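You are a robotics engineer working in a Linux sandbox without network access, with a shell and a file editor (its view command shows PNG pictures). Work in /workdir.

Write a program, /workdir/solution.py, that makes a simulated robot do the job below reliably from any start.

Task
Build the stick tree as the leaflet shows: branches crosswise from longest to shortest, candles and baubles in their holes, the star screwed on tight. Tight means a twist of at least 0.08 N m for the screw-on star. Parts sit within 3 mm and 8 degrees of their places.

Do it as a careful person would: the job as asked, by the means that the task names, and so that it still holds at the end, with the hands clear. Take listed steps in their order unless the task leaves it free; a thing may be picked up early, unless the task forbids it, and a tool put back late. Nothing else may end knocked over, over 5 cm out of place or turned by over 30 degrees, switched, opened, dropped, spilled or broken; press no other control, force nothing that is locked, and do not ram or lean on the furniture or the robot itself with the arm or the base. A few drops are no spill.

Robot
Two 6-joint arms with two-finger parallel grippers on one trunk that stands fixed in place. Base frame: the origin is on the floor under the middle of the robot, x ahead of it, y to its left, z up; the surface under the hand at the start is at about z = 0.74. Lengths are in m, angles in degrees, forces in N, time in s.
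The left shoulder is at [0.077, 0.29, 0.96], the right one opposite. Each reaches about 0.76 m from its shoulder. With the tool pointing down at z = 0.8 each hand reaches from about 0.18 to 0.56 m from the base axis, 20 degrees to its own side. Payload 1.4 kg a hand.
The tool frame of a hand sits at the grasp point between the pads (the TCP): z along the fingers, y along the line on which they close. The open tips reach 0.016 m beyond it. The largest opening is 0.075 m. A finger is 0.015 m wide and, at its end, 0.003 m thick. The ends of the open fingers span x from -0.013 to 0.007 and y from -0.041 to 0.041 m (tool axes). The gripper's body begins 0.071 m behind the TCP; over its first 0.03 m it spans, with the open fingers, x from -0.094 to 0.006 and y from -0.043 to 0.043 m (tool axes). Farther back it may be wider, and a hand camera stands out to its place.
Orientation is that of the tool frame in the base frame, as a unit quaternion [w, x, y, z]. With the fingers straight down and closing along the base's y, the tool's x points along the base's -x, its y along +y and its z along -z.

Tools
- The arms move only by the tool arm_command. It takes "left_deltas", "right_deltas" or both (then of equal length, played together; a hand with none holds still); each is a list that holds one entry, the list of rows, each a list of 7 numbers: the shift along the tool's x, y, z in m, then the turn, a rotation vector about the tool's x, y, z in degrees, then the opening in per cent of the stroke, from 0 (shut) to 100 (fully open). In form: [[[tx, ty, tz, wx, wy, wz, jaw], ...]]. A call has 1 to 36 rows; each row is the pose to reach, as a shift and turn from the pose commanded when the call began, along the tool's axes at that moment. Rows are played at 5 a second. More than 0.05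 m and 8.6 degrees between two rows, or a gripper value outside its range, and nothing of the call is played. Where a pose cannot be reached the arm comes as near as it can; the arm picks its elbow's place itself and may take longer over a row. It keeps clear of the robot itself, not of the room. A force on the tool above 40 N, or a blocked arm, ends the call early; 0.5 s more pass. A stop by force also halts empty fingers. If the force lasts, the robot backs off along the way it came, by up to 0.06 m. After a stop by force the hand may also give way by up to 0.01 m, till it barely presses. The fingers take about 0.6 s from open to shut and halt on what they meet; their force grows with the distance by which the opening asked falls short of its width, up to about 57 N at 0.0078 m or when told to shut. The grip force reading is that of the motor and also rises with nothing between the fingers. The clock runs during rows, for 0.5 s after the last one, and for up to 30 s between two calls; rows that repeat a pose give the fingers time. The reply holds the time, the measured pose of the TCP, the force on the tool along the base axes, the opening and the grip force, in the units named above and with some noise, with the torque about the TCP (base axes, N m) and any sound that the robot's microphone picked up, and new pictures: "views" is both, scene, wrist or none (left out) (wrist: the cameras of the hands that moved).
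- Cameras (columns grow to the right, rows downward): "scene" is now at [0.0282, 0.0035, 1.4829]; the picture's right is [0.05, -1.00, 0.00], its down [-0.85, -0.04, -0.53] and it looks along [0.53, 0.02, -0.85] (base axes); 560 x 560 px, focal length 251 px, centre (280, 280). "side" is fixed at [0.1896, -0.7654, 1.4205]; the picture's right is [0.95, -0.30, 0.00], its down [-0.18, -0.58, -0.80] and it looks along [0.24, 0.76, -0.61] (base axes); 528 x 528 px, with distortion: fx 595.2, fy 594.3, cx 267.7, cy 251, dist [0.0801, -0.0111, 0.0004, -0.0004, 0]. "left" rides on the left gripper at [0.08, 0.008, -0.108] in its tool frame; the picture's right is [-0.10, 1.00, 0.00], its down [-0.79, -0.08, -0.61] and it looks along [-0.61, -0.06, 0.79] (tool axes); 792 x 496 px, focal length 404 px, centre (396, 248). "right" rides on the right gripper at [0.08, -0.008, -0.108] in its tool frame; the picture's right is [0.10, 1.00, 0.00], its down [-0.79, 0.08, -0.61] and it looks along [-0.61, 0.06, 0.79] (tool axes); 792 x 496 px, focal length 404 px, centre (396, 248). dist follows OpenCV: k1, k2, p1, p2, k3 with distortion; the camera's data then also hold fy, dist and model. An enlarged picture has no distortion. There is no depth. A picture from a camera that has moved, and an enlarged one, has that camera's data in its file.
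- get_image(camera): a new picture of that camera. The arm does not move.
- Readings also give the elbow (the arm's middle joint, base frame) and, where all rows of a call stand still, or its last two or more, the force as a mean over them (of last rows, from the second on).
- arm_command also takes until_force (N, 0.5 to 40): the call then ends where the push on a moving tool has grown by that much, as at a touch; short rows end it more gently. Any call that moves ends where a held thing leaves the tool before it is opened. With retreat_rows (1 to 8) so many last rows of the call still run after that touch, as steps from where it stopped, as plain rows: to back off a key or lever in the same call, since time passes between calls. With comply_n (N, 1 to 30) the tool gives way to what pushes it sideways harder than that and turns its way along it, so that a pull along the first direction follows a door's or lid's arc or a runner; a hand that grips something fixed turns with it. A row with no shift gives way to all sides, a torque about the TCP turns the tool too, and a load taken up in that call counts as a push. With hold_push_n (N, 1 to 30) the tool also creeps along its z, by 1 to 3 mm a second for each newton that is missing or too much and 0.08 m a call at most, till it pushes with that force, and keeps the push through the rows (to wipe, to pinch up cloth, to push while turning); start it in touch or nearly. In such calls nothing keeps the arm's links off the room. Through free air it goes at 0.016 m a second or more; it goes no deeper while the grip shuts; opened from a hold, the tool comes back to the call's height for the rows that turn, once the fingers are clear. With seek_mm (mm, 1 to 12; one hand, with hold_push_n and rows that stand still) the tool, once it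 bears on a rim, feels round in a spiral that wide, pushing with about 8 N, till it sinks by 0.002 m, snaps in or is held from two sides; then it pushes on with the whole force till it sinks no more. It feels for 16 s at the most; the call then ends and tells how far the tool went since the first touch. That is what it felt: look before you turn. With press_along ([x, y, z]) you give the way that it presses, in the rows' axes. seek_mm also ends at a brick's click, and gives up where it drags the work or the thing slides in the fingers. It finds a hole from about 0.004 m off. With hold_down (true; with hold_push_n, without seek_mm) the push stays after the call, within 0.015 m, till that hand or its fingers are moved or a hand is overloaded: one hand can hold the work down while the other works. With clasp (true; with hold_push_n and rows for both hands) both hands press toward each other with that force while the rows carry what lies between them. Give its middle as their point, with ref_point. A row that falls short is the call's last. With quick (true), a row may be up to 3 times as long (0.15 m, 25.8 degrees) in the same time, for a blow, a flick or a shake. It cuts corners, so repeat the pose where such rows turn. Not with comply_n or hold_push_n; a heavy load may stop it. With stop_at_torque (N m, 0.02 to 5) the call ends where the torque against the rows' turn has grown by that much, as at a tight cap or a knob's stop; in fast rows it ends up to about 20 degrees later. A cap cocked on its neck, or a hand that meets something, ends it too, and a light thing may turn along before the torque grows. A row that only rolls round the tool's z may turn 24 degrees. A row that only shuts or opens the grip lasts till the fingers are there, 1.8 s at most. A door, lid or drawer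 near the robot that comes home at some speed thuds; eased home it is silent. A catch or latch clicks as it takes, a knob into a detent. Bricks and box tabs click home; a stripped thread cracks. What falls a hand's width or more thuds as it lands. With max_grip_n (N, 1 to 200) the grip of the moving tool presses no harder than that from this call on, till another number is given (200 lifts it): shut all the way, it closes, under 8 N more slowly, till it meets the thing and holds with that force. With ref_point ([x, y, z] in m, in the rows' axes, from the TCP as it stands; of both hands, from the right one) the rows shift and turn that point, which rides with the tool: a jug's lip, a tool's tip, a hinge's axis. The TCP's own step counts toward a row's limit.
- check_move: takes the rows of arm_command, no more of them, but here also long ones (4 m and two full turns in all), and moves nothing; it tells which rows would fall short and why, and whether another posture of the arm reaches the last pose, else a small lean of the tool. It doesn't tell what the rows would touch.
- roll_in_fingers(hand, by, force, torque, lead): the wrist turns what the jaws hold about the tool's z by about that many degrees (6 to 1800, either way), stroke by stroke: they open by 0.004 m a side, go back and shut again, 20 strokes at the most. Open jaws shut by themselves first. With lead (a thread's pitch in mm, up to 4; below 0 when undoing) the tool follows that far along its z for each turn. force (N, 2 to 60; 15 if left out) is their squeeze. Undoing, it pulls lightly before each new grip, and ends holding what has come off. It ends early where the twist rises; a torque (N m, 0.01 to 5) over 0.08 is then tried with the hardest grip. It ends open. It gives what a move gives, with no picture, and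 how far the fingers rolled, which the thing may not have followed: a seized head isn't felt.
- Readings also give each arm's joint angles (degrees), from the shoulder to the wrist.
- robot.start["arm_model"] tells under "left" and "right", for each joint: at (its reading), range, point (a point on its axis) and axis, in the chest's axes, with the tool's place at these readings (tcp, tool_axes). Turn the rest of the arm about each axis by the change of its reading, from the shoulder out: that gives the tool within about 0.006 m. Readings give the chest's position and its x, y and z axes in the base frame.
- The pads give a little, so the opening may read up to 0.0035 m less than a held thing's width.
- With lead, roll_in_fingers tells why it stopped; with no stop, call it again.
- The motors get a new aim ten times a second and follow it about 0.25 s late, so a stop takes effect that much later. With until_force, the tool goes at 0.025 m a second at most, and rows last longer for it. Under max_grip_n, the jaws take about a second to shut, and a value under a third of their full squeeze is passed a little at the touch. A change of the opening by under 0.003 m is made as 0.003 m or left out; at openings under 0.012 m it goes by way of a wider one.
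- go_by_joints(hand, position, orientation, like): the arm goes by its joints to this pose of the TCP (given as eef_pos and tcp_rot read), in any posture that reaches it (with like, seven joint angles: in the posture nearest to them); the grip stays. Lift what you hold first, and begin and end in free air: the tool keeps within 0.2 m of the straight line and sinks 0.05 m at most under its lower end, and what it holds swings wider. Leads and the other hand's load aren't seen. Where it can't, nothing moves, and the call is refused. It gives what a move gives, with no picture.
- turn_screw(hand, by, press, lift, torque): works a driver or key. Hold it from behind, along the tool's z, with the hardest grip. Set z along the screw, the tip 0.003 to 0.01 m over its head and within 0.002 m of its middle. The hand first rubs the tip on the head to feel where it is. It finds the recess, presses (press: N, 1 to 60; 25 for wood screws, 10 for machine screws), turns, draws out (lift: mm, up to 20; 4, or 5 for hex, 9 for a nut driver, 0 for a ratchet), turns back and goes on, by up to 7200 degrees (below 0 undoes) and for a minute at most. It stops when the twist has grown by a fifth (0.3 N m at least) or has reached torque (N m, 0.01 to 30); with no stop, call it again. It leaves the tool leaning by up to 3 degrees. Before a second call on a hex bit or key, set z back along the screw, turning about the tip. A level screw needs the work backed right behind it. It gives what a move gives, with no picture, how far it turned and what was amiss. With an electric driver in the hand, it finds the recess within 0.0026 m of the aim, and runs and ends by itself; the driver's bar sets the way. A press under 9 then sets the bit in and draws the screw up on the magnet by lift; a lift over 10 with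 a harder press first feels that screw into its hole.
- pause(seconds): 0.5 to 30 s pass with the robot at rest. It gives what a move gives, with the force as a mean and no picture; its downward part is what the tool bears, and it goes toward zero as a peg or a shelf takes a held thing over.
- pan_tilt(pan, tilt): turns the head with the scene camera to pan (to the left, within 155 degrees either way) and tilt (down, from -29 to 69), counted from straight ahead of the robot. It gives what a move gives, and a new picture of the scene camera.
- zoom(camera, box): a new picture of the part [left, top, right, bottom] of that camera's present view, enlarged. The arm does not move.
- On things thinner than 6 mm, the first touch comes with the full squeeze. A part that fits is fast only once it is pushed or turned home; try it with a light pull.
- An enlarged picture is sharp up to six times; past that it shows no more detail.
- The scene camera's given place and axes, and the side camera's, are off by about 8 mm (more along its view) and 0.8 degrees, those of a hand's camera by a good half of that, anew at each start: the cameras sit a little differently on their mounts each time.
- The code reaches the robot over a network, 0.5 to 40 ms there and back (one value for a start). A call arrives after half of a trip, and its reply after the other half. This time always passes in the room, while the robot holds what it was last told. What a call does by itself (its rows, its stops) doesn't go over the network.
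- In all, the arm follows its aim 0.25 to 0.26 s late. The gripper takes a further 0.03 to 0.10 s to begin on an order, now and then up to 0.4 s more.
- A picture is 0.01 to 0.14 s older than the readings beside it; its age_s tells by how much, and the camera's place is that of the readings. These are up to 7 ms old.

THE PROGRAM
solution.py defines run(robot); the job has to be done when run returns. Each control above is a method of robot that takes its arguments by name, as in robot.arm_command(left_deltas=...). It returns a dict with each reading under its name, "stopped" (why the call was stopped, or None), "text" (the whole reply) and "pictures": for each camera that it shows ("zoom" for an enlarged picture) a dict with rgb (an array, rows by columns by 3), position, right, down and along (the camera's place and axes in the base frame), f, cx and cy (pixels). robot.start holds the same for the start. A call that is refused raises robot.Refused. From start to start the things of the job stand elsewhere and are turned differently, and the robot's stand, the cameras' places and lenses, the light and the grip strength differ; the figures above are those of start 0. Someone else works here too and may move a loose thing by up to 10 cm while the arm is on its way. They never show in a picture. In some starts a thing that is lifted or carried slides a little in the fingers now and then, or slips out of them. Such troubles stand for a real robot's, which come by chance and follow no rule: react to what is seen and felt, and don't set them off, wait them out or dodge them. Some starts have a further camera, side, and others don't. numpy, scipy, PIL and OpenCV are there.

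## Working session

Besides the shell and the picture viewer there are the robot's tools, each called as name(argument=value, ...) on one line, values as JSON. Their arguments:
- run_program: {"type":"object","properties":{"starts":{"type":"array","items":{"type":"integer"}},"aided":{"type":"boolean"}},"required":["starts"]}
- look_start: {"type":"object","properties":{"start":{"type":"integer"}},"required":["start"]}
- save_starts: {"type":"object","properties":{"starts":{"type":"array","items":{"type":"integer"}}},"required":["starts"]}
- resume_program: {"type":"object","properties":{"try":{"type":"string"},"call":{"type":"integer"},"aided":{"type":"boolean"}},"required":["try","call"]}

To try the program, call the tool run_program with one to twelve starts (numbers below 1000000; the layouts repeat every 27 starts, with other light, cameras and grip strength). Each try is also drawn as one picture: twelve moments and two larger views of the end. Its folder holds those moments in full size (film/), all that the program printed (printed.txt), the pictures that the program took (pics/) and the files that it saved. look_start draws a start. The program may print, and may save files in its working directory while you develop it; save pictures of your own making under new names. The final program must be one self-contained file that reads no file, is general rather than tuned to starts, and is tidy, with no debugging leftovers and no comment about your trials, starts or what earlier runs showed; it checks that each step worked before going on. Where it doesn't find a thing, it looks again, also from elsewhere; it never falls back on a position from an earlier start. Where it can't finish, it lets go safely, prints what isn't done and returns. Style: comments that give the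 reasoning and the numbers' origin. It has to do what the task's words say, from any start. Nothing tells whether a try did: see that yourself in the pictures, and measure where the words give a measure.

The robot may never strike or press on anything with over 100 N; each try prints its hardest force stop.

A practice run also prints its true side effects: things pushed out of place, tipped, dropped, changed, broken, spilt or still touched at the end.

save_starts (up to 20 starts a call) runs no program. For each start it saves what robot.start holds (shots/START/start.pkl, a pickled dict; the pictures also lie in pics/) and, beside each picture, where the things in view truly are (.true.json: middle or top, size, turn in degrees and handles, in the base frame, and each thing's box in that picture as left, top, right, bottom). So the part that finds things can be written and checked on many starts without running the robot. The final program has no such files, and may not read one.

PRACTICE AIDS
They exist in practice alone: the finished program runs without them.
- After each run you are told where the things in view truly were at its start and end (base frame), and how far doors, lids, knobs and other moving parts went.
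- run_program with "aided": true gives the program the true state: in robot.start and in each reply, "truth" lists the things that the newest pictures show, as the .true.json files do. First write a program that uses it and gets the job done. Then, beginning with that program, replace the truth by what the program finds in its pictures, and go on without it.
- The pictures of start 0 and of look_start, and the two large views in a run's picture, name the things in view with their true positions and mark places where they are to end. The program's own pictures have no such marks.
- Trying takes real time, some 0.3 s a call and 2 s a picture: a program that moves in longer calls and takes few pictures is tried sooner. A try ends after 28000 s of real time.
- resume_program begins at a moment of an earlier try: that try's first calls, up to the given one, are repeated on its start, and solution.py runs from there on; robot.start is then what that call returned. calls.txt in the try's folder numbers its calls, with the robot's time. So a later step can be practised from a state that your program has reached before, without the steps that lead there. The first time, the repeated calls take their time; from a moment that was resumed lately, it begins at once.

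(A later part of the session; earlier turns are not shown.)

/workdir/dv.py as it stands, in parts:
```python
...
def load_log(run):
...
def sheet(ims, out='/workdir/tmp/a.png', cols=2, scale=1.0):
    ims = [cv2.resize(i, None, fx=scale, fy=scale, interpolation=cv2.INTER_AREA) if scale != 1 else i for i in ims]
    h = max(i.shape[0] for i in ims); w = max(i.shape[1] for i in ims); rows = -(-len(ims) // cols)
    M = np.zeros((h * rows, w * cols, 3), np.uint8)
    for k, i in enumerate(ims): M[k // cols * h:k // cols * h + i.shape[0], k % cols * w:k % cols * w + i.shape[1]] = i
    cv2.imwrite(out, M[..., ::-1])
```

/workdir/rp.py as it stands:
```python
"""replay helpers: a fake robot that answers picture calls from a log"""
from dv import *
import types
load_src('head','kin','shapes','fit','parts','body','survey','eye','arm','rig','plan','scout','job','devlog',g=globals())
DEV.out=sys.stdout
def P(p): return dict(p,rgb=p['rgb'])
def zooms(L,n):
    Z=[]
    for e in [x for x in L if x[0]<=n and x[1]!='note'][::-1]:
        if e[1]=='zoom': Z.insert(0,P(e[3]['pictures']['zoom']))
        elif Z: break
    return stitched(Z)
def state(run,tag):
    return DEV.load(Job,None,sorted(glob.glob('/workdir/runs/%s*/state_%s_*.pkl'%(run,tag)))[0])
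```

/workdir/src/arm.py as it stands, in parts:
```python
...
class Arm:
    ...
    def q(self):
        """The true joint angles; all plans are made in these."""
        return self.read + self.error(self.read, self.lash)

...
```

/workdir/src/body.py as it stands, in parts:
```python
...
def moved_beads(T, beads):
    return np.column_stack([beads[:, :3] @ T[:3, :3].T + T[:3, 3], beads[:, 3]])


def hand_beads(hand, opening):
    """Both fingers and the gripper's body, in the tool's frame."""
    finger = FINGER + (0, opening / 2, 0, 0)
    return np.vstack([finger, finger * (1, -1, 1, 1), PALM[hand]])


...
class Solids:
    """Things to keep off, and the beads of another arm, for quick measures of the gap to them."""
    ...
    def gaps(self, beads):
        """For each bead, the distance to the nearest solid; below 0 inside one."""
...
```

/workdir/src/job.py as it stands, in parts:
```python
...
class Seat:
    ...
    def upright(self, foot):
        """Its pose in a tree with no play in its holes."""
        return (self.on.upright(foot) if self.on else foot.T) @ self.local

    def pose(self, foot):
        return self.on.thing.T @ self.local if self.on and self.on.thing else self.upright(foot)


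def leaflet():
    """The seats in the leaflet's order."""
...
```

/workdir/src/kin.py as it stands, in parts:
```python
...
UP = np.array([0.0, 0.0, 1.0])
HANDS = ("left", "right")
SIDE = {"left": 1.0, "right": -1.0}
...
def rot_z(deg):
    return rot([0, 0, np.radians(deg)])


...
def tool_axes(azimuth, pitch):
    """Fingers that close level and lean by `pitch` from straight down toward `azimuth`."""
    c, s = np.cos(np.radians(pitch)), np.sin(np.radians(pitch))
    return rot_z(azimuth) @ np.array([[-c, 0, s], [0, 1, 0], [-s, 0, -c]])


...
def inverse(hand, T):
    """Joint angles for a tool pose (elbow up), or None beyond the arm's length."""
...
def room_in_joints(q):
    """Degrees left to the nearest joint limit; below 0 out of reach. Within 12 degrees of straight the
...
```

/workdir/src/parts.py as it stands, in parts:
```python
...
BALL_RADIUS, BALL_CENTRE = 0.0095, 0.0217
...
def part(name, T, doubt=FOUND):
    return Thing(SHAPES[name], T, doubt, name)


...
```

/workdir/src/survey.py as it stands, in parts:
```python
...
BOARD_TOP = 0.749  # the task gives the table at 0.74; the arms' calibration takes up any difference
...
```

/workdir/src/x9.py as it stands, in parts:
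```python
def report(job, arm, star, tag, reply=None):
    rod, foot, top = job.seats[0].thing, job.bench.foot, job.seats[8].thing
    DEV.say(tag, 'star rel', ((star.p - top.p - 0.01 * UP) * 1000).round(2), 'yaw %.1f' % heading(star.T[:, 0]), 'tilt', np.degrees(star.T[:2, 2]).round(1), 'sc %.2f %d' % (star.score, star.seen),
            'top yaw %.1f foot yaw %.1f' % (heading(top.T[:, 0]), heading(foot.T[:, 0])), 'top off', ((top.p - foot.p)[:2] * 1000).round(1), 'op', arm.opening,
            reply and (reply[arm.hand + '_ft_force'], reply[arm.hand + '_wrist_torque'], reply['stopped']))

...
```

```bash
cd /workdir; grep -v "saved" runs/022_start18/dev.txt | cut -c1-210 | sed 's/star rel//; s/top yaw/ty/; s/foot yaw/fy/' | head -75
```

```text
[4] released  [ 0.9  -0.37  7.83] yaw -103.7 tilt [0.3 0.1] sc 0.94 151 ty -2.2 fy 0.1 top off [ 0.5 -0.7] op 0.075 None
[5] travel left 14 rows, miss [-1.  -0.5  1.2] [ 0.   -0.15  0.09  0.33 -0.01 -0.01] None
[6] travel right 19 rows, miss [-0.2  0.3 -1.1] [ 0.08 -0.14 -0.44 -0.48 -0.19 -0.43] None
[8] ready 0 az 76 miss [ 2.4 -0.8  0.8]  [0.18 0.53 7.41] yaw -104.1 tilt [-0.4  0.1] sc 0.80 89 ty -2.6 fy 0.1 top off [ 0.  -0.8] op 0.075 None
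[10]    swung op 0.0117 ([-2.1, -5.3, -2.1], [0.04, -0.09, 0.06], []) [ 0.1 -0.3 -2. ]
[12]    after  [ 2.18 -0.81  6.94] yaw 164.9 tilt [ 1.2 -0.3] sc 0.91 88 ty -2.7 fy 0.1 top off [0.2 0.2] op 0.075 None
[14] ready 1 az 75 miss [ 1.  -1.4 -0.4]  [0.43 1.35 6.89] yaw 165.2 tilt [0.5 0.1] sc 0.98 93 ty -2.7 fy 0.1 top off [ 0.7 -0.4] op 0.075 None
[16]    swung op 0.0546 ([-2.5, -3.9, -0.3], [-0.02, 0.0, 0.08], []) [ 0.2 -1.2  1.3]
[18]    after  [ 3.48 -1.2   6.58] yaw 77.2 tilt [ 0.7 -0.2] sc 1.00 92 ty -3.4 fy 0.1 top off [0.6 0.2] op 0.0745 None
[20] ready 2 az 77 miss [ 2.6 -2.  -0.5]  [0.45 0.89 6.68] yaw 78.8 tilt [0. 0.] sc 0.84 89 ty -3.4 fy 0.1 top off [ 1.2 -0.6] op 0.0745 None
[22]    swung op 0.0117 ([-3.1, -4.3, -0.5], [0.01, 0.08, 0.07], []) [-1.1 -0.2  0.5]
[24]    after  [ 3.39 -1.21  6.3 ] yaw -15.0 tilt [-0.5  0.3] sc 0.89 88 ty -3.0 fy 0.1 top off [1.2 0.4] op 0.075 None
[26] ready 3 az 75 miss [ 1.8 -2.7  0. ]  [0.75 1.24 6.54] yaw -14.5 tilt [0.4 0.3] sc 0.92 92 ty -2.9 fy 0.1 top off [ 1.7 -0.3] op 0.075 None
[28]    swung op 0.0551 ([-4.2, -5.0, 0.2], [0.01, -0.02, 0.11], []) [-1.  -1.1 -0.5]
[30]    after  [ 3.48 -1.21  6.14] yaw -102.8 tilt [ 0.7 -0.1] sc 1.00 89 ty -3.1 fy 0.1 top off [1.4 0.6] op 0.075 None
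[32] ready 4 az 77 miss [ 3.3 -1.3 -0.2]  [-0.18  0.78  6.44] yaw -101.8 tilt [0.2 0.1] sc 0.84 89 ty -3.2 fy 0.1 top off [ 2.2 -0.2] op 0.075 None
[34]    swung op 0.0117 ([-3.4, -4.4, 0.5], [0.01, 0.01, 0.1], []) [ 0.1 -1.   0.5]
[36]    after  [ 1.4  -0.75  5.91] yaw 164.9 tilt [ 1.4 -0.2] sc 0.90 90 ty -3.3 fy 0.1 top off [1.4 0.6] op 0.075 None
[38] ready 5 az 75 miss [ 0.8 -2.2 -0.5]  [0.52 1.21 5.97] yaw 165.2 tilt [0.8 0.2] sc 1.00 93 ty -3.2 fy 0.1 top off [ 1.7 -0. ] op 0.075 None
[40]    swung op 0.0549 ([-3.9, -4.2, 0.5], [0.04, -0.05, 0.11], []) [-0.6 -1.4 -0.1]
[42]    after  [ 2.67 -0.98  5.71] yaw 76.7 tilt [ 0.8 -0.2] sc 1.00 90 ty -3.1 fy 0.1 top off [1.9 0.5] op 0.075 None
[44] ready 6 az 77 miss [ 2.3 -1.2 -0.2]  [-0.16  0.5   5.97] yaw 77.5 tilt [0.1 0.1] sc 0.81 88 ty -3.2 fy 0.1 top off [ 2.2 -0.1] op 0.075 None
[46]    swung op 0.0117 ([-3.0, -4.5, 0.8], [0.01, -0.07, 0.09], []) [ 0.2 -0.5  0.2]
[48]    after  [ 1.1  -0.71  5.34] yaw -14.6 tilt [ 1.6 -0.1] sc 0.89 89 ty -3.2 fy 0.1 top off [1.6 0.5] op 0.075 None
[50] ready 7 az 75 miss [ 1.  -2.  -0.8]  [-0.01  1.42  5.35] yaw -14.3 tilt [0.6 0.2] sc 0.99 93 ty -3.2 fy 0.1 top off [ 2.  -0.2] op 0.075 None
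[52]    swung op 0.0546 ([-3.5, -4.7, 0.4], [-0.01, -0.04, 0.04], []) [-0.1 -1.5  0.2]
[54]    after  [ 3.06 -1.09  5.23] yaw -104.4 tilt [ 0.5 -0. ] sc 1.00 93 ty -3.5 fy 0.1 top off [1.6 0.8] op 0.075 None
[56] ready 8 az 76 miss [ 3.  -1.   1.1]  [-0.1   0.75  5.45] yaw -104.9 tilt [0.  0.1] sc 0.84 104 ty -3.6 fy 0.1 top off [ 2.1 -0.1] op 0.075 None
[58]    swung op 0.0117 ([-3.7, -5.2, 0.6], [0.02, 0.05, 0.05], []) [-0.5 -0.2  1.3]
[60]    after  [ 0.89 -0.71  5.03] yaw 164.1 tilt [ 1.3 -0.4] sc 0.91 89 ty -3.4 fy 0.1 top off [2.2 0.5] op 0.075 None
[62] ready 9 az 74 miss [ 0.4 -2.1 -0.8]  [0.56 1.28 4.98] yaw 164.4 tilt [ 0.8 -0.1] sc 0.99 93 ty -3.5 fy 0.1 top off [ 2.  -0.2] op 0.075 None
[64]    swung op 0.0551 ([-2.6, -4.5, -0.1], [0.04, -0.04, 0.02], []) [-0.8 -1.5 -0.4]
[66]    after  [ 2.45 -0.96  4.79] yaw 77.9 tilt [ 0.6 -0.2] sc 1.00 93 ty -3.4 fy 0.1 top off [2.4 0.3] op 0.075 None
[68] ready 10 az 78 miss [ 2.2 -1.3 -0.8]  [-0.05  1.17  4.74] yaw 78.7 tilt [ 0.1 -0. ] sc 0.86 89 ty -3.5 fy 0.1 top off [ 2.5 -0.5] op 0.075 None
[70]    swung op 0.0117 ([-3.5, -4.3, -0.4], [0.0, -0.04, 0.07], []) [ 0.1 -0.4 -0.5]
[72]    after  [ 0.78 -0.71  4.52] yaw -15.3 tilt [ 1.3 -0.2] sc 0.89 89 ty -3.3 fy 0.1 top off [2.4 0.6] op 0.075 None
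[74] ready 11 az 75 miss [ 1.7 -2.1 -0.4]  [0.32 1.26 4.43] yaw -14.9 tilt [0.7 0.2] sc 1.00 93 ty -3.4 fy 0.1 top off [ 2.4 -0.1] op 0.075 None
[76]    swung op 0.0546 ([-3.1, -5.4, 0.2], [-0.01, 0.0, 0.08], []) [-0.9 -1.7 -0.5]
[78]    after  [ 2.4  -1.01  4.32] yaw -103.3 tilt [ 0.8 -0.2] sc 1.00 92 ty -3.4 fy 0.1 top off [2.6 0.6] op 0.0746 None
[80] ready 12 az 77 miss [ 1.6 -1.8 -0.6]  [-0.09  1.04  3.96] yaw -103.6 tilt [ 0.2 -0. ] sc 0.82 89 ty -3.6 fy 0.1 top off [ 2.6 -0.2] op 0.0746 None
[82]    swung op 0.0117 ([-2.7, -4.4, 0.5], [0.04, 0.01, 0.1], []) [-0.1 -0.4  1. ]
[84]    after  [ 0.75 -0.73  4.04] yaw 164.2 tilt [ 1.6 -0.3] sc 0.90 88 ty -3.4 fy 0.1 top off [2.4 0.7] op 0.075 None
[86] ready 13 az 74 miss [ 1.4 -1.5  0. ]  [0.26 1.42 3.92] yaw 164.4 tilt [0.8 0. ] sc 0.98 93 ty -3.5 fy 0.1 top off [ 2.3 -0.1] op 0.075 None
[88]    swung op 0.0546 ([-4.3, -4.0, 0.0], [-0.02, 0.0, 0.07], []) [-0.2 -1.9  0.7]
[90]    after  [ 2.22 -0.92  3.77] yaw 76.5 tilt [ 0.7 -0.2] sc 1.00 92 ty -3.7 fy 0.1 top off [2.5 0.5] op 0.0745 None
[92] ready 14 az 76 miss [ 2.  -1.  -0.1]  [-0.16  0.88  3.35] yaw 76.4 tilt [0.1 0. ] sc 0.76 88 ty -3.9 fy 0.1 top off [ 2.5 -0.3] op 0.0745 None
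[94]    swung op 0.0119 ([-3.5, -3.9, 0.0], [0.08, -0.06, 0.11], []) [-0.   0.2  0.2]
[96]    after  [ 0.61 -0.59  3.49] yaw -15.8 tilt [ 1.6 -0.2] sc 0.89 88 ty -3.2 fy 0.1 top off [2.6 0.8] op 0.075 None
[98] ready 15 az 74 miss [ 1.2 -1.8  0.1]  [0.25 1.07 3.38] yaw -15.6 tilt [0.8 0.1] sc 1.00 93 ty -3.2 fy 0.1 top off [2.5 0.4] op 0.075 None
[100]    swung op 0.0546 ([-2.7, -4.6, -0.3], [-0.01, -0.02, 0.11], []) [-0.7 -1.8 -0.2]
[102]    after  [ 2.43 -0.95  3.29] yaw -102.9 tilt [ 0.8 -0.2] sc 1.00 90 ty -3.3 fy 0.1 top off [2.8 0.8] op 0.0746 None
[104] ready 16 az 77 miss [ 2.4 -0.5  0. ]  [-0.04  1.06  3.17] yaw -103.1 tilt [ 0.3 -0.1] sc 0.80 89 ty -3.5 fy 0.1 top off [ 2.8 -0. ] op 0.0746 None
[106]    swung op 0.0119 ([-3.6, -3.8, 0.5], [-0.04, 0.01, 0.08], []) [-0.2 -0.8  0.8]
[108]    after  [ 0.55 -0.62  2.98] yaw 164.4 tilt [ 1.5 -0.2] sc 0.92 89 ty -3.3 fy 0.1 top off [2.6 0.9] op 0.075 None
[110] ready 17 az 74 miss [ 1.9 -2.3  0.1]  [0.18 1.35 2.89] yaw 164.6 tilt [0.7 0.1] sc 1.00 92 ty -3.4 fy 0.1 top off [2.5 0.2] op 0.075 None
[112]    swung op 0.0546 ([-2.9, -3.8, -0.4], [-0.03, -0.02, 0.09], []) [-0.9 -2.4 -0.2]
[114]    after  [ 2.33 -0.91  2.76] yaw 76.8 tilt [ 0.9 -0.2] sc 0.98 91 ty -3.6 fy 0.1 top off [3.  0.5] op 0.0746 None
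[116] ready 18 az 77 miss [ 2.  -1.   0.7]  [-0.05  0.85  2.57] yaw 76.5 tilt [ 0.3 -0.1] sc 0.79 88 ty -3.8 fy 0.1 top off [ 3.2 -0.2] op 0.0746 None
[118]    swung op 0.0119 ([-3.0, -3.4, -0.2], [-0.03, -0.04, 0.05], []) [ 0.1 -0.2  1.1]
[120]    after  [ 0.51 -0.63  2.43] yaw -15.8 tilt [ 1.7 -0.4] sc 0.91 89 ty -3.5 fy 0.1 top off [2.8 0.7] op 0.075 None
[122] ready 19 az 74 miss [ 0.9 -1.4 -0.9]  [0.16 1.33 2.37] yaw -15.6 tilt [0.7 0. ] sc 1.00 93 ty -3.6 fy 0.1 top off [ 2.7 -0. ] op 0.075 None
[124]    swung op 0.0546 ([-3.1, -4.9, 0.4], [-0.02, -0.05, 0.06], []) [-1.  -1.2 -0.9]
[126]    after  [ 2.33 -0.9   2.26] yaw -103.3 tilt [ 0.6 -0.2] sc 1.00 93 ty -3.7 fy 0.1 top off [2.8 0.8] op 0.0745 None
[128] ready 20 az 77 miss [ 3.9 -1.1  1.3]  [-0.21  0.57  1.88] yaw -103.7 tilt [ 0.2 -0. ] sc 0.82 111 ty -3.9 fy 0.1 top off [3.  0.2] op 0.0745 None
[130]    swung op 0.0119 ([-2.9, -3.6, 1.2], [0.02, -0.02, 0.05], []) [ 0.2 -0.3  0.5]
[132]    after  [ 0.69 -0.57  1.96] yaw 164.3 tilt [ 1.6 -0.3] sc 0.90 88 ty -3.5 fy 0.1 top off [2.6 0.9] op 0.0746 None
[134] ready 21 az 74 miss [ 0.3 -2.2 -1.2]  [0.5  1.28 1.91] yaw 164.5 tilt [ 0.9 -0. ] sc 0.99 92 ty -3.6 fy 0.1 top off [2.5 0.3] op 0.0746 None
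[136]    swung op 0.0546 ([-4.0, -4.9, 0.2], [0.02, -0.03, 0.05], []) [-0.5 -1.  -0.4]
[138]    after  [ 2.04 -0.94  1.69] yaw 77.1 tilt [ 1.3 -0.2] sc 1.00 95 ty -3.1 fy 0.1 top off [3.1 0.9] op 0.0746 None
[140] ready 22 az 77 miss [ 2.3 -1.5 -0.4]  [-0.13  0.84  1.3 ] yaw 77.2 tilt [0.3 0.1] sc 0.81 89 ty -3.3 fy 0.1 top off [3.1 0.2] op 0.0746 None
[142]    swung op 0.0121 ([-3.6, -5.4, 0.4], [0.07, -0.08, 0.16], []) [-0.9  0.4  0.7]
[144]    after  [ 0.65 -0.53  1.43] yaw -11.5 tilt [ 1.5 -0.2] sc 0.88 89 ty -5.9 fy 0.1 top off [2.5 1.7] op 0.075 None
[146] ready 23 az 79 miss [-0.1 -1.9  0.5]  [0.33 1.5  1.34] yaw -11.1 tilt [0.9 0.2] sc 0.99 93 ty -5.8 fy 0.1 top off [2.6 0.9] op 0.075 None
[148]    swung op 0.0546 ([-1.6, -4.0, -0.6], [-0.04, 0.02, 0.25], []) [0.5 0.7 1.9]
[150]    after  [4.69 2.07 1.47] yaw -99.8 tilt [ 0.8 -0.3] sc 1.00 91 ty -5.8 fy 0.1 top off [2.6 0.9] op 0.0745 None
```

```bash
cd /workdir; export OMP_NUM_THREADS=1; grep -v "saved" runs/022_start18/dev.txt | cut -c1-190 | sed 's/star rel//; s/top yaw/ty/; s/foot yaw/fy/' | tail -n +76; python3 - <<'E'
from dv import *
L=load_log('022'); last=None
for e in L:
    t=e[3].get('truth')
    if t and (e[0]%12==0 or 138<=e[0]<=158):
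        rows=[x for x in t if 'rod' in x['name'] or 'star' in x['name'] or 'foot' in x['name'] or 'base' in x['name']]+sorted([x for x in t if 'branch' in x['name']],key=lambda x:-(x.get('middle') or x.get('top'))[2])[:1]
        print(e[0],[(x['name'].split()[-1],x.get('middle'),x.get('turn') ) for x in rows] if e[0] else t[0], len(t))
print(set(x['name'] for e in L for x in e[3].get('truth') or []))
print([l for e in L for l in e[3].get('text','').split('\n') if 'sound' in l.lower() or 'crack' in l or 'heard' in l])
E
```

```text
[152] ready 24 az 80 miss [-0.9  0.4 -0.3]  [4.69 2.07 1.47] yaw -99.8 tilt [ 0.8 -0.3] sc 0.84 88 ty -5.8 fy 0.1 top off [2.6 0.9] op 0.0745 None
[154]    swung op 0.0122 ([-2.9, -4.2, 0.1], [0.0, 0.03, 0.23], []) [0.3 2.2 0. ]
[156]    after  [6.3  4.3  1.47] yaw 171.0 tilt [ 1.3 -0.4] sc 0.93 89 ty -5.8 fy 0.1 top off [2.6 0.9] op 0.075 None
[158] ready 25 az 81 miss [ 0.4 -1.5  0.2]  [0.28 2.02 1.32] yaw 171.1 tilt [ 0.6 -0.1] sc 0.98 93 ty 5.9 fy 0.1 top off [8.1 4.3] op 0.075 None
[160]    swung op 0.0547 ([-2.2, -3.8, -0.8], [-0.01, 0.01, 0.24], []) [0.2 1.7 1.2]
[162]    after  [0.28 2.02 1.32] yaw 74.8 tilt [-0.2 -0.6] sc 1.00 85 ty 5.9 fy 0.1 top off [8.1 4.3] op 0.0746 None
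[164] ready 26 az 75 miss [ 0.5  0.  -0.3]  [0.28 2.02 1.32] yaw 74.8 tilt [-0.2 -0.6] sc 0.80 89 ty 5.9 fy 0.1 top off [8.1 4.3] op 0.0746 None
[166]    swung op 0.0126 ([-3.1, -4.9, -0.1], [0.0, -0.02, 0.25], []) [-0.3  3.6  0.2]
[168]    after  [-2.97  0.74  0.84] yaw -8.5 tilt [ 1.9 -0.5] sc 0.83 89 ty 7.3 fy 0.1 top off [11.9  8.4] op 0.075 None
[170] ready 27 az 81 miss [-1.1 -1.2 -0.5]  [-0.06  1.31  1.03] yaw -8.3 tilt [ 0.7 -0.1] sc 0.82 90 ty 7.2 fy 0.1 top off [10.9  8.4] op 0.075 None
[172]    swung op 0.0546 ([-2.5, -4.1, 0.1], [0.06, 0.03, 0.21], []) [ 0.5  2.3 -0.3]
[174]    after  [4.39 2.99 1.39] yaw -101.5 tilt [ 0.9 -0.3] sc 1.00 86 ty 7.2 fy 0.1 top off [10.9  8.4] op 0.075 None
[176] ready 28 az 79 miss [0.2 0.2 0.7]  [4.39 2.99 1.39] yaw -101.5 tilt [ 0.9 -0.3] sc 0.84 86 ty 7.2 fy 0.1 top off [10.9  8.4] op 0.075 None
[178] STOP stopped in row 4 (right hand): the torque grew by the amount asked; the commanded pose is now the measured one
[178]    swung op 0.0117 None [  0.9 -10.5   1.9]
[180]    after  [4.39 2.99 1.39] yaw -107.4 tilt [ 0.8 -0.4] sc 0.93 83 ty 7.2 fy 0.1 top off [10.9  8.4] op 0.075 None
[182] ready 29 az 73 miss [3.5 3.3 0.9]  [4.39 2.99 1.39] yaw -107.4 tilt [ 0.8 -0.4] sc 0.87 90 ty 7.2 fy 0.1 top off [10.9  8.4] op 0.075 None
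[184]    swung op 0.0119 ([-1.7, -4.7, -0.4], [-0.06, -0.01, 0.22], []) [1.6 5.  2.2]
[186]    after  [0.16 9.14 1.64] yaw 171.7 tilt [ 1.1 -0.3] sc 0.90 92 ty 7.2 fy 0.1 top off [10.9  8.4] op 0.075 NoneTraceback (most recent call last):
  File "<stdin>", line 6, in <module>
  File "<stdin>", line 6, in <lambda>
TypeError: 'NoneType' object is not subscriptable
```

```bash
cd /workdir; export OMP_NUM_THREADS=1; cat tr.py; python3 - <<'E'
from dv import *
L=load_log('022')
t=[e[3]['truth'] for e in L if e[3].get('truth')]
print(t[3][0]); print(set(x['name'] for u in t for x in u))
print([l for e in L for l in e[3].get('text','').split('\n') if 'sound' in l.lower() or 'crack' in l or 'heard' in l])
E
```

```text
"""tr.py RUN [name] : changes of the truth over a run"""
from dv import *
L=load_log(sys.argv[1]); pat=sys.argv[2] if len(sys.argv)>2 else ''; lo=int(sys.argv[3]) if len(sys.argv)>3 else 0; hi=int(sys.argv[4]) if len(sys.argv)>4 else 99999; seen={}
for e in L:
    k={}
    for x in e[3].get('truth') or []:
        key=(x['name'].split()[-1],round(max(x['size']),3)); 
        if key[0] in('candle','bauble'): key=key+(tuple(np.round(x['centre'],2)),)
        v=(x['centre'],x['yaw'],x['tilt'])
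        if pat in str(key) and (key not in seen or np.abs(np.subtract(seen[key][0],v[0])).max()>0.0015 or abs(seen[key][1]-v[1])>1.5 or abs(seen[key][2]-v[2])>1):
            if lo<=e[0]<=hi: print(e[0],e[1],key[:2],*v)
            seen[key]=v
{'name': 'square trunk rod', 'centre': [0.499, -0.05, 0.875], 'size': [0.012, 0.012, 0.212], 'yaw': -92.0, 'tilt': 0, 'foot_top_z': [0.769, 0.981]}
{'tree branch', 'square trunk rod', 'wooden bauble', 'wooden candle'}
[]
```

```bash
cd /workdir; export OMP_NUM_THREADS=1; python3 - <<'E'
from dv import *
L=load_log('022')
for e in L:
    t=e[3].get('truth')
    if t and (e[0]%24==0 or 138<=e[0]<=158):
        rows=[x for x in t if 'rod' in x['name']]+sorted([x for x in t if 'branch' in x['name']],key=lambda x:-x['centre'][2])[:1]
        print(e[0],[(x['name'].split()[-1],x['centre'],x['yaw'],x['tilt']) for x in rows], len(t))
print([(e[0],e[3]['right_wrist_torque'][2]) for e in L if e[1]=='arm_command' and 120<e[0]<165])
E
python3 lk.py 022 0.8 3 132 134 138 140 144 146
```

```text
0 [('rod', [0.499, -0.05, 0.875], -93.0, 0), ('branch', [0.498, -0.05, 0.959], -3.0, 0)] 16
24 [('rod', [0.5, -0.05, 0.875], -93.0, 0), ('branch', [0.5, -0.05, 0.959], -3.0, 0)] 16
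48 [('rod', [0.5, -0.05, 0.875], -93.0, 0), ('branch', [0.5, -0.049, 0.959], -3.0, 0)] 16
72 [('rod', [0.5, -0.05, 0.875], -93.0, 0), ('branch', [0.5, -0.049, 0.959], -3.0, 0)] 16
96 [('rod', [0.5, -0.05, 0.875], -93.0, 0), ('branch', [0.501, -0.049, 0.959], -3.0, 0)] 16
120 [('rod', [0.5, -0.05, 0.875], -93.0, 0), ('branch', [0.501, -0.049, 0.959], -3.0, 0)] 16
138 [('rod', [0.5, -0.049, 0.875], -93.0, 0), ('branch', [0.501, -0.049, 0.959], -3.0, 0)] 16
139 [('rod', [0.5, -0.049, 0.875], -93.0, 0), ('branch', [0.501, -0.049, 0.959], -3.0, 0)] 16
140 [('rod', [0.5, -0.049, 0.875], -93.0, 0), ('branch', [0.501, -0.049, 0.959], -3.0, 0)] 16
141 [('rod', [0.501, -0.05, 0.875], -92.0, 1), ('branch', [0.503, -0.049, 0.959], -2.0, 1)] 16
142 [('rod', [0.5, -0.048, 0.875], -97.0, 0), ('branch', [0.501, -0.048, 0.959], -6.0, 0)] 16
143 [('rod', [0.5, -0.048, 0.875], -95.0, 0), ('branch', [0.501, -0.048, 0.959], -6.0, 0)] 16
144 [('rod', [0.5, -0.048, 0.875], -95.0, 0), ('branch', [0.501, -0.048, 0.959], -6.0, 0)] 16
145 [('rod', [0.5, -0.048, 0.875], -92.0, 0), ('branch', [0.501, -0.048, 0.959], -5.0, 0)] 16
146 [('rod', [0.5, -0.048, 0.875], -92.0, 0), ('branch', [0.501, -0.048, 0.959], -5.0, 0)] 16
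147 [('rod', [0.501, -0.048, 0.875], -92.0, 1), ('branch', [0.501, -0.049, 0.959], -5.0, 0)] 16
148 [('rod', [0.503, -0.046, 0.875], -177.0, 0), ('branch', [0.503, -0.047, 0.959], -84.0, 0)] 16
149 [('rod', [0.503, -0.046, 0.875], -173.0, 0), ('branch', [0.503, -0.047, 0.959], -84.0, 0)] 16
150 [('rod', [0.503, -0.046, 0.875], -173.0, 0), ('branch', [0.503, -0.047, 0.959], -84.0, 0)] 16
151 [('rod', [0.503, -0.047, 0.875], -173.0, 0), ('branch', [0.503, -0.047, 0.959], -84.0, 0)] 16
152 [('rod', [0.503, -0.047, 0.875], -173.0, 0), ('branch', [0.503, -0.047, 0.959], -84.0, 0)] 16
153 [('rod', [0.504, -0.047, 0.875], -173.0, 1), ('branch', [0.504, -0.047, 0.959], -84.0, 0)] 16
154 [('rod', [0.506, -0.044, 0.875], 93.0, 0), ('branch', [0.506, -0.044, 0.959], -174.0, 0)] 16
155 [('rod', [0.506, -0.044, 0.875], 96.0, 0), ('branch', [0.506, -0.044, 0.959], -174.0, 0)] 16
156 [('rod', [0.506, -0.044, 0.875], 96.0, 0), ('branch', [0.506, -0.044, 0.959], -174.0, 0)] 16
157 [('rod', [0.506, -0.044, 0.875], 100.0, 0), ('branch', [0.506, -0.045, 0.959], -173.0, 0)] 16
158 [('rod', [0.506, -0.044, 0.875], 100.0, 0), ('branch', [0.506, -0.045, 0.959], -173.0, 0)] 16
168 [('rod', [0.509, -0.041, 0.875], -83.0, 0), ('branch', [0.509, -0.04, 0.959], 7.0, 0)] 16
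[(121, -0.03), (123, -0.04), (124, 0.06), (125, 0.06), (127, -0.04), (129, 0.0), (130, 0.05), (131, 0.04), (133, -0.1), (135, -0.05), (136, 0.05), (137, 0.05), (139, -0.07), (141, -0.01), (142, 0.16), (143, 0.02), (145, -0.08), (147, -0.01), (148, 0.25), (149, 0.05), (151, -0.07), (153, 0.0), (154, 0.23), (155, 0.07), (157, -0.08), (159, -0.04), (160, 0.24), (161, 0.06), (163, -0.05)]
```

View /workdir/tmp/a.png

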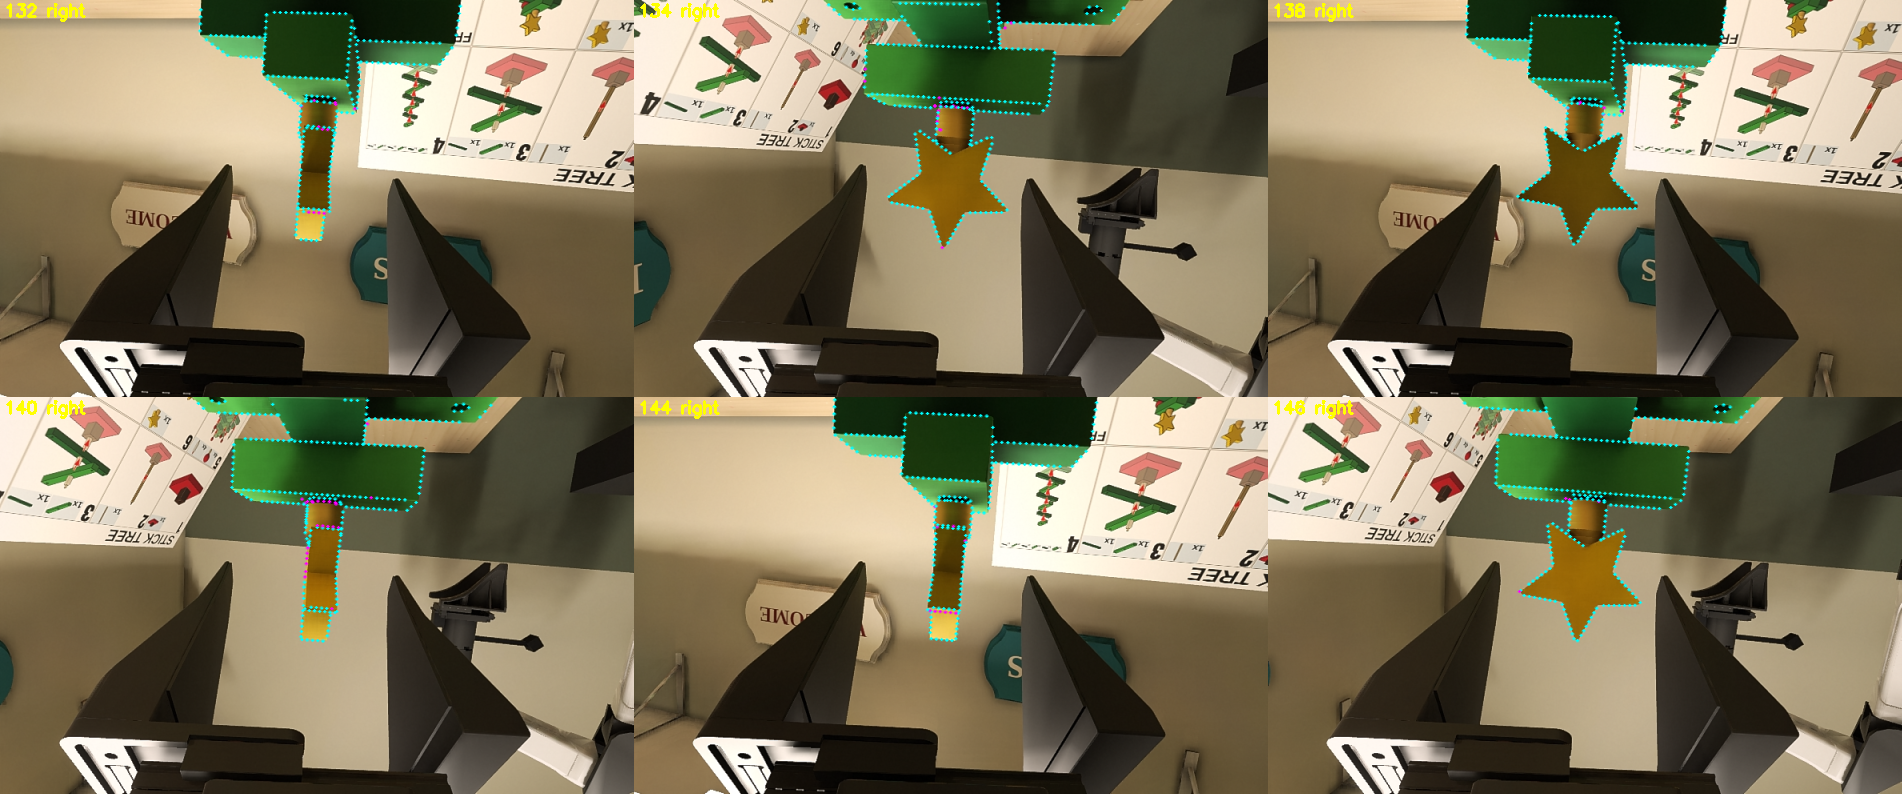

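```bash
cd /workdir; export OMP_NUM_THREADS=1
cat > t43.py <<'E'
from rp import *
seats=leaflet(); rng=np.random.default_rng(0)
for fx,fy in ((.349,.05),(.399,-.05),(.449,0),(.449,.05),(.499,0),(.499,-.05)):
    foot=part('foot',pose(None,(fx,fy,BOARD_TOP)))
    tree=[foot]+[part(s.name,s.upright(foot)) for s in seats[:13]]
    seat=max(seats[13:17],key=lambda s:s.upright(foot)[0,3]); T0=seat.upright(foot); S=Solids(tree)
    def ev(hand,x,lean):
        R=tool_axes(x[0],x[1])@rot_z(x[2]); c=np.array([np.clip(x[3],-6,1)/1000,0,np.clip(x[4],8,12)/1000])
        g=[];room=99
        for h in (0.0165,0.008):
            ball=T0[:3,3]+h*UP+BALL_CENTRE*np.array([np.sin(np.radians(lean)),0,np.cos(np.radians(lean))])
            T=pose(R,ball-R@c); q=inverse(hand,T); room=min(room,room_in_joints(q))
            if room<-30: return -50,room,0
            b=moved_beads(T,hand_beads(hand,0.018)); d=np.linalg.norm(b[:,:3]-ball,axis=1)
            g.append((S.gaps(b)-0.03*d).min()*1000)
        return min(g)+min(0,room-4),room,np.degrees(q[4])
    for lean in (0,6):
      out=[]
      for fam,lo,hi in (('y',0,40),('d',40,75),('x',75,125)):
        best=(-99,)
        for hand in HANDS:
            for start in range(3):
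                x=None;v=(-99,)
                for i in range(250):
                    y=np.array([-SIDE[hand]*rng.uniform(lo,hi),rng.uniform(0,90),rng.uniform(-90,90),rng.uniform(-6,1),rng.uniform(8,12)]) if i<80 else x+rng.normal(size=5)*(4,4,4,1,1)*rng.choice([1,.3])
                    if not lo-(40 if not lo else 0)<=-SIDE[hand]*y[0]<=hi: continue
                    w=ev(hand,y,lean)
                    if w[0]>v[0]: x,v=y,w
                if v[0]>best[0]: best=(v[0],hand[0],x[:3].round(),np.clip(x[3:],(-6,8),(1,12)).round(),round(v[1]),round(v[2]))
        out.append('%s %.1f %s %s %s room %d q5 %d'%(fam,*best))
      print(fx,fy,'lean',lean,' | '.join(out))
E
time python3 t43.py
```

```text
0.349 0.05 lean 0 y 6.5 l [-32.   4. -32.] [ 1. 11.] room 4 q5 0 | d 7.1 l [-60.   4. -60.] [ 1. 10.] room 4 q5 -2 | x 9.2 l [-108.   14. -107.] [ 1. 12.] room 4 q5 -14
0.349 0.05 lean 6 y 8.4 l [-21.   4. -21.] [ 1. 12.] room 4 q5 1 | d 9.5 l [-74.   5. -74.] [ 1. 11.] room 4 q5 -3 | x 10.3 l [-98.   9. -98.] [ 1. 12.] room 4 q5 -8
0.399 -0.05 lean 0 y 4.6 r [38. 10. 37.] [ 1. 10.] room 5 q5 2 | d 6.5 r [71. 12. 72.] [ 1. 10.] room 4 q5 8 | x 8.2 r [90. 21. 92.] [ 1. 12.] room 6 q5 19
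0.399 -0.05 lean 6 y 6.6 r [35. 10. 34.] [ 1. 12.] room 4 q5 1 | d 8.7 r [75. 18. 77.] [ 1. 12.] room 12 q5 14 | x 9.2 r [84. 16. 86.] [ 1. 12.] room 4 q5 14
0.449 0 lean 0 y 2.0 l [-39.  23. -43.] [ 1. 10.] room 5 q5 -3 | d 6.0 l [-75.  30. -81.] [ 1. 11.] room 5 q5 -23 | x 6.7 l [-80.  33. -86.] [ 1. 12.] room 5 q5 -27
0.449 0 lean 6 y 3.5 r [40. 24. 43.] [ 1. 11.] room 10 q5 4 | d 7.3 l [-70.  28. -76.] [ 1. 12.] room 4 q5 -20 | x 7.0 l [-75.  30. -87.] [ 1. 12.] room 4 q5 -23
0.449 0.05 lean 0 y 2.6 l [-40.  19. -41.] [ 1. 10.] room 8 q5 -5 | d 5.7 l [-70.  24. -75.] [ 1. 10.] room 9 q5 -18 | x 7.0 l [-84.  31. -87.] [ 1. 12.] room 4 q5 -28
0.449 0.05 lean 6 y 4.5 l [-40.  19. -40.] [ 1. 11.] room 6 q5 -5 | d 7.9 l [-71.  25. -76.] [ 1. 12.] room 5 q5 -19 | x 7.5 l [-77.  27. -84.] [ 1. 12.] room 5 q5 -22
0.499 0 lean 0 y 0.6 l [-38.  31. -46.] [ 1. 10.] room 4 q5 -6 | d 5.2 r [74. 44. 85.] [ 1. 12.] room 5 q5 35 | x 5.3 r [76. 46. 88.] [ 1. 12.] room 5 q5 37
0.499 0 lean 6 y 2.3 r [40. 32. 49.] [ 1. 11.] room 6 q5 7 | d 5.9 l [-65.  38. -77.] [ 1. 12.] room 5 q5 -25 | x 5.1 r [75. 45. 87.] [-1. 12.] room 4 q5 36
0.499 -0.05 lean 0 y 1.2 r [40. 29. 46.] [ 1. 10.] room 12 q5 8 | d 4.9 l [-75.  48. -87.] [ 1. 12.] room 6 q5 -36 | x 4.0 l [-97.  83. -59.] [ 1. 12.] room 11 q5 -77
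0.499 -0.05 lean 6 y 2.9 r [39. 28. 45.] [ 1. 11.] room 8 q5 8 | d 5.8 r [73. 40. 89.] [ 1. 12.] room 4 q5 33 | x 4.8 l [-97.  83. -47.] [ 1. 12.] room 11 q5 -77
real	0m11.400s
user	0m11.045s
sys	0m0.100s
```

```bash
cd /workdir; export OMP_NUM_THREADS=1; sed -n 1,100p src/fit.py | grep -v '^$' | cut -c1-170; sed -n 189,261p src/fit.py | grep -v '^$' | cut -c1-170; python3 - <<'E'
from dv import *
L=load_log('021')
ims=[]
for e in L:
    if e[1]=='get_image' and e[0] in (25,37,43) and 'right' in e[3]['pictures']:
        im=e[3]['pictures']['right']['rgb'][:260,:560]; ims.append((255*(im/255.)**0.45).astype(np.uint8))
sheet(ims,cols=3)
E
```

```text
# ---------------------------------------------------------------- fitting shapes to pictures
def paint_match(rgb, paint):
    """How well colours (0-255) suit a paint, from 0 to 1. The limits are wide, as the colour cast differs."""
    r, g, b = (rgb[..., i].astype(np.float32) + 4 for i in range(3))
    def above(x, low, high):
        return np.clip((x - low) / (high - low), 0, 1)
    if paint == "green":
        return above(g / np.maximum(r, b), 1.15, 1.35)
    if paint == "red":
        return above(r / g, 1.5, 1.9) * above(b / g, 0.6, 0.8)
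    if paint == "brown":
        return above(r / g, 1.02, 1.15) * above(-r / g, -4.0, -3.0)
    if paint == "wood":
        return above(r / b, 1.15, 1.4) * above(r / g, 0.9, 1.0) * above(-r / g, -2.2, -1.8)
    if paint == "white":
        return above(np.minimum(np.minimum(r, g), b) / np.maximum(r, g), 0.4, 0.6) * above(g, 25, 50)
    if paint in ("yellow", "brass"):
        return np.maximum(above(g / b, 1.3, 1.7), above(g, 200, 240)) * above(r / g, 0.8, 0.9) * above(-r / g, -2.2, -1.8)
    if paint == "flame":
        return above(r / g, 1.2, 1.5) * above(g / b, 1.1, 1.5)
    if paint == "black":
        return above(-np.maximum(r, g), -170, -110)
    return np.ones_like(r)
class View:
    """A picture with its lens, taken by `camera` (a Thing whose axes are right, down, along)."""
    def __init__(self, picture, camera):
        self.rgb, self.camera = picture["rgb"], camera
        self.f, self.centre = picture["f"], np.array([picture["cx"], picture["cy"]]) - 0.5
        self.size = np.array(self.rgb.shape[1::-1])
        self.soft = cv2.GaussianBlur(self.rgb.astype(np.float32), (0, 0), 0.7)
    def fixed(self):
        """The same picture from a camera that a fit may not move."""
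        view = copy.copy(self)
        view.camera = self.camera.copy()
        return view
    def project(self, points):
        c = apply(inv(self.camera.T), points)
        depth = np.maximum(c[..., 2], 1e-4)
        return self.centre + self.f * c[..., :2] / depth[..., None], depth
    def pixels(self, length, at):
        return int(min(150, length * self.f / max(0.05, np.linalg.norm(at - self.camera.p))))
    def ray(self, uv):
        xy = (np.asarray(uv, float) - self.centre) / self.f
        return np.concatenate([xy, np.ones_like(xy[..., :1])], -1) @ self.camera.T[:3, :3].T
    def on_level(self, uv, z):
        ray = self.ray(uv)
        return self.camera.p + ray * ((z - self.camera.p[2]) / ray[..., 2:])
    def inside(self, uv, margin=3):
        return ((uv >= margin) & (uv < self.size - 1 - margin)).all(-1)
    def shows(self, thing):
        """Whether any of a thing may be in the picture."""
        centre, radius = thing.shape.bounds
        uv, depth = self.project(apply(thing.T, centre))
        margin = radius * self.f * 1.5 / depth
        return bool(((uv > -margin) & (uv < self.size + margin)).all())
    def colours(self, uv):
        flat = uv.reshape(len(uv), -1, 2).astype(np.float32)
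        got = cv2.remap(self.soft, flat, None, cv2.INTER_LINEAR, borderMode=cv2.BORDER_REPLICATE)
        return got.reshape(*uv.shape[:-1], 3)
def told_pose(picture):
    R = np.column_stack([picture["right"], picture["down"], picture["along"]])
    return pose(Rotation.from_matrix(R).as_matrix(), picture["position"])
def hidden(eye, points, things, margin):
    """Which points lie behind one of the things. The last millimetre of each sight line is let off."""
    sight = eye - points
    points = points + 0.001 * sight / np.linalg.norm(sight, axis=1, keepdims=True)
    mask = np.zeros(len(points), bool)
    if not len(points):
        return mask
    # Only a thing whose bounding ball meets the cone round the sight lines needs the full test.
    far = np.linalg.norm(sight, axis=1)
    axis = unit(-sight.mean(0))
    cone = math.acos(min(1.0, (-sight @ axis / far).min()))
    for thing in things:
        centre, radius = thing.shape.bounds
        to = thing.T[:3, :3] @ centre + thing.T[:3, 3] - eye
        apart = math.sqrt(to @ to)
        if apart > radius and (apart - radius > far.max() or
                               math.acos(max(-1.0, min(1.0, to @ axis / apart))) > cone + math.asin(radius / apart)):
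            continue
        back = inv(thing.T)
def doubt_matrix(doubt):
    if isinstance(doubt, np.ndarray):
        return doubt
    return np.diag(np.concatenate([np.broadcast_to(doubt[0], 3), np.radians(np.broadcast_to(doubt[1], 3))]) ** 2)
def surprise(thing, before):
    """The square of how far a fit has moved a thing, measured by its doubt and 1.5 mm or degrees more."""
    moved = difference(thing.T, before)
    return float(moved @ np.linalg.solve(doubt_matrix(thing.doubt) + doubt_matrix((0.0015, 1.5)), moved))
def leeway(view, thing):
    """How far (m) the doubts let a thing lie from its expected place in a view."""
    far = np.linalg.norm(thing.p - view.camera.p)
    movers = [(thing, 0.03)] + ([] if thing.carrier is view.camera else [(view.camera, far), (thing.carrier, 0.15)])
    spreads = [(np.diag(doubt_matrix(x.doubt)), lever) for x, lever in movers if x and x.doubt is not None]
    return min(0.03, 2.5 * math.sqrt(sum(v[:3].max() + v[3:].max() * lever ** 2 for v, lever in spreads)))
def fit(pairs, others=(), search=0.0, rounds=(4, 2, 1.2), spacing=7):
    """Move the things and cameras that have a doubt until the edges lie on the pictures' colour steps.
    `pairs` are (view, thing); `search` (m; None: as the doubts allow) is how far each may be off at first, and
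    `rounds` the pixels within which a step is sought after that. All that moved gets its remaining
    `covariance`. Returns the traces."""
    things = list({id(t): t for _, t in pairs}.values())
    blockers = things + [o for o in others if not any(o is t for t in things)]
    free = list({id(x): x for v, t in pairs for x in (v.camera, t, t.carrier) if x and x.doubt is not None}.values())
    slot = {id(x): slice(6 * i, 6 * i + 6) for i, x in enumerate(free)}
    prior = {id(x): x.T.copy() for x in free}
    stiffness = [np.linalg.inv(doubt_matrix(x.doubt)) for x in free]
    traces, H = [], np.eye(6 * len(free))
    for turn, width in enumerate(rounds):
        traces = []
        for view, thing in pairs:
            wide = 0 if turn else leeway(view, thing) if search is None else search
            trace = Trace(view, thing, blockers, int(2.5 * width) + 2 + view.pixels(wide, thing.p), spacing)
            if trace.n:
                trace.pick(width, trace.best_shift(int(width))[0] if wide else (0, 0))
            traces.append(trace)
        for inner in range(5 if free else 0):
            H, g = np.zeros((6 * len(free),) * 2), np.zeros(6 * len(free))
            for x, K in zip(free, stiffness):
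                s = slot[id(x)]
                H[s, s] += K
                g[s] += K @ difference(x.T, prior[id(x)])
            for trace in traces:
                camera, carrier = trace.view.camera, trace.thing.carrier
                movers = [(trace.thing, 1)] + ([] if carrier is camera else [(carrier, 1), (camera, -1)])
                movers = [(x, sign) for x, sign in movers if id(x) in slot]
                if not trace.n or not movers:
                    continue
                miss, rate, points = trace.misfit()
                scale = max(0.5 * width, 0.6) if inner > 1 else max(width, np.median(abs(miss)))
                # Neighbouring points share their errors, so each counts as good to 1 px only.
                w = trace.trust / (1 + (miss / scale) ** 2)
                J = np.hstack([sign * np.hstack([rate, cross(points - x.p, rate)]) for x, sign in movers])
                index = np.r_[tuple(slot[id(x)] for x, _ in movers)]
                H[np.ix_(index, index)] += J.T @ (J * w[:, None])
                g[index] += J.T @ (w * miss)
            move = -np.linalg.solve(H, g)
            for x in free:
                d, old = move[slot[id(x)]], x.T
                x.T = pose(rot(d[3:]) @ old[:3, :3], old[:3, 3] + d[:3])
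                for rider in (t for t in blockers if t.carrier is x):
                    rider.T = x.T @ inv(old) @ rider.T
                    if id(rider) in prior:
                        prior[id(rider)] = x.T @ inv(old) @ prior[id(rider)]
    covariance = np.linalg.inv(H)
    for x in free:
        x.covariance = covariance[slot[id(x)], slot[id(x)]]
    return traces
```

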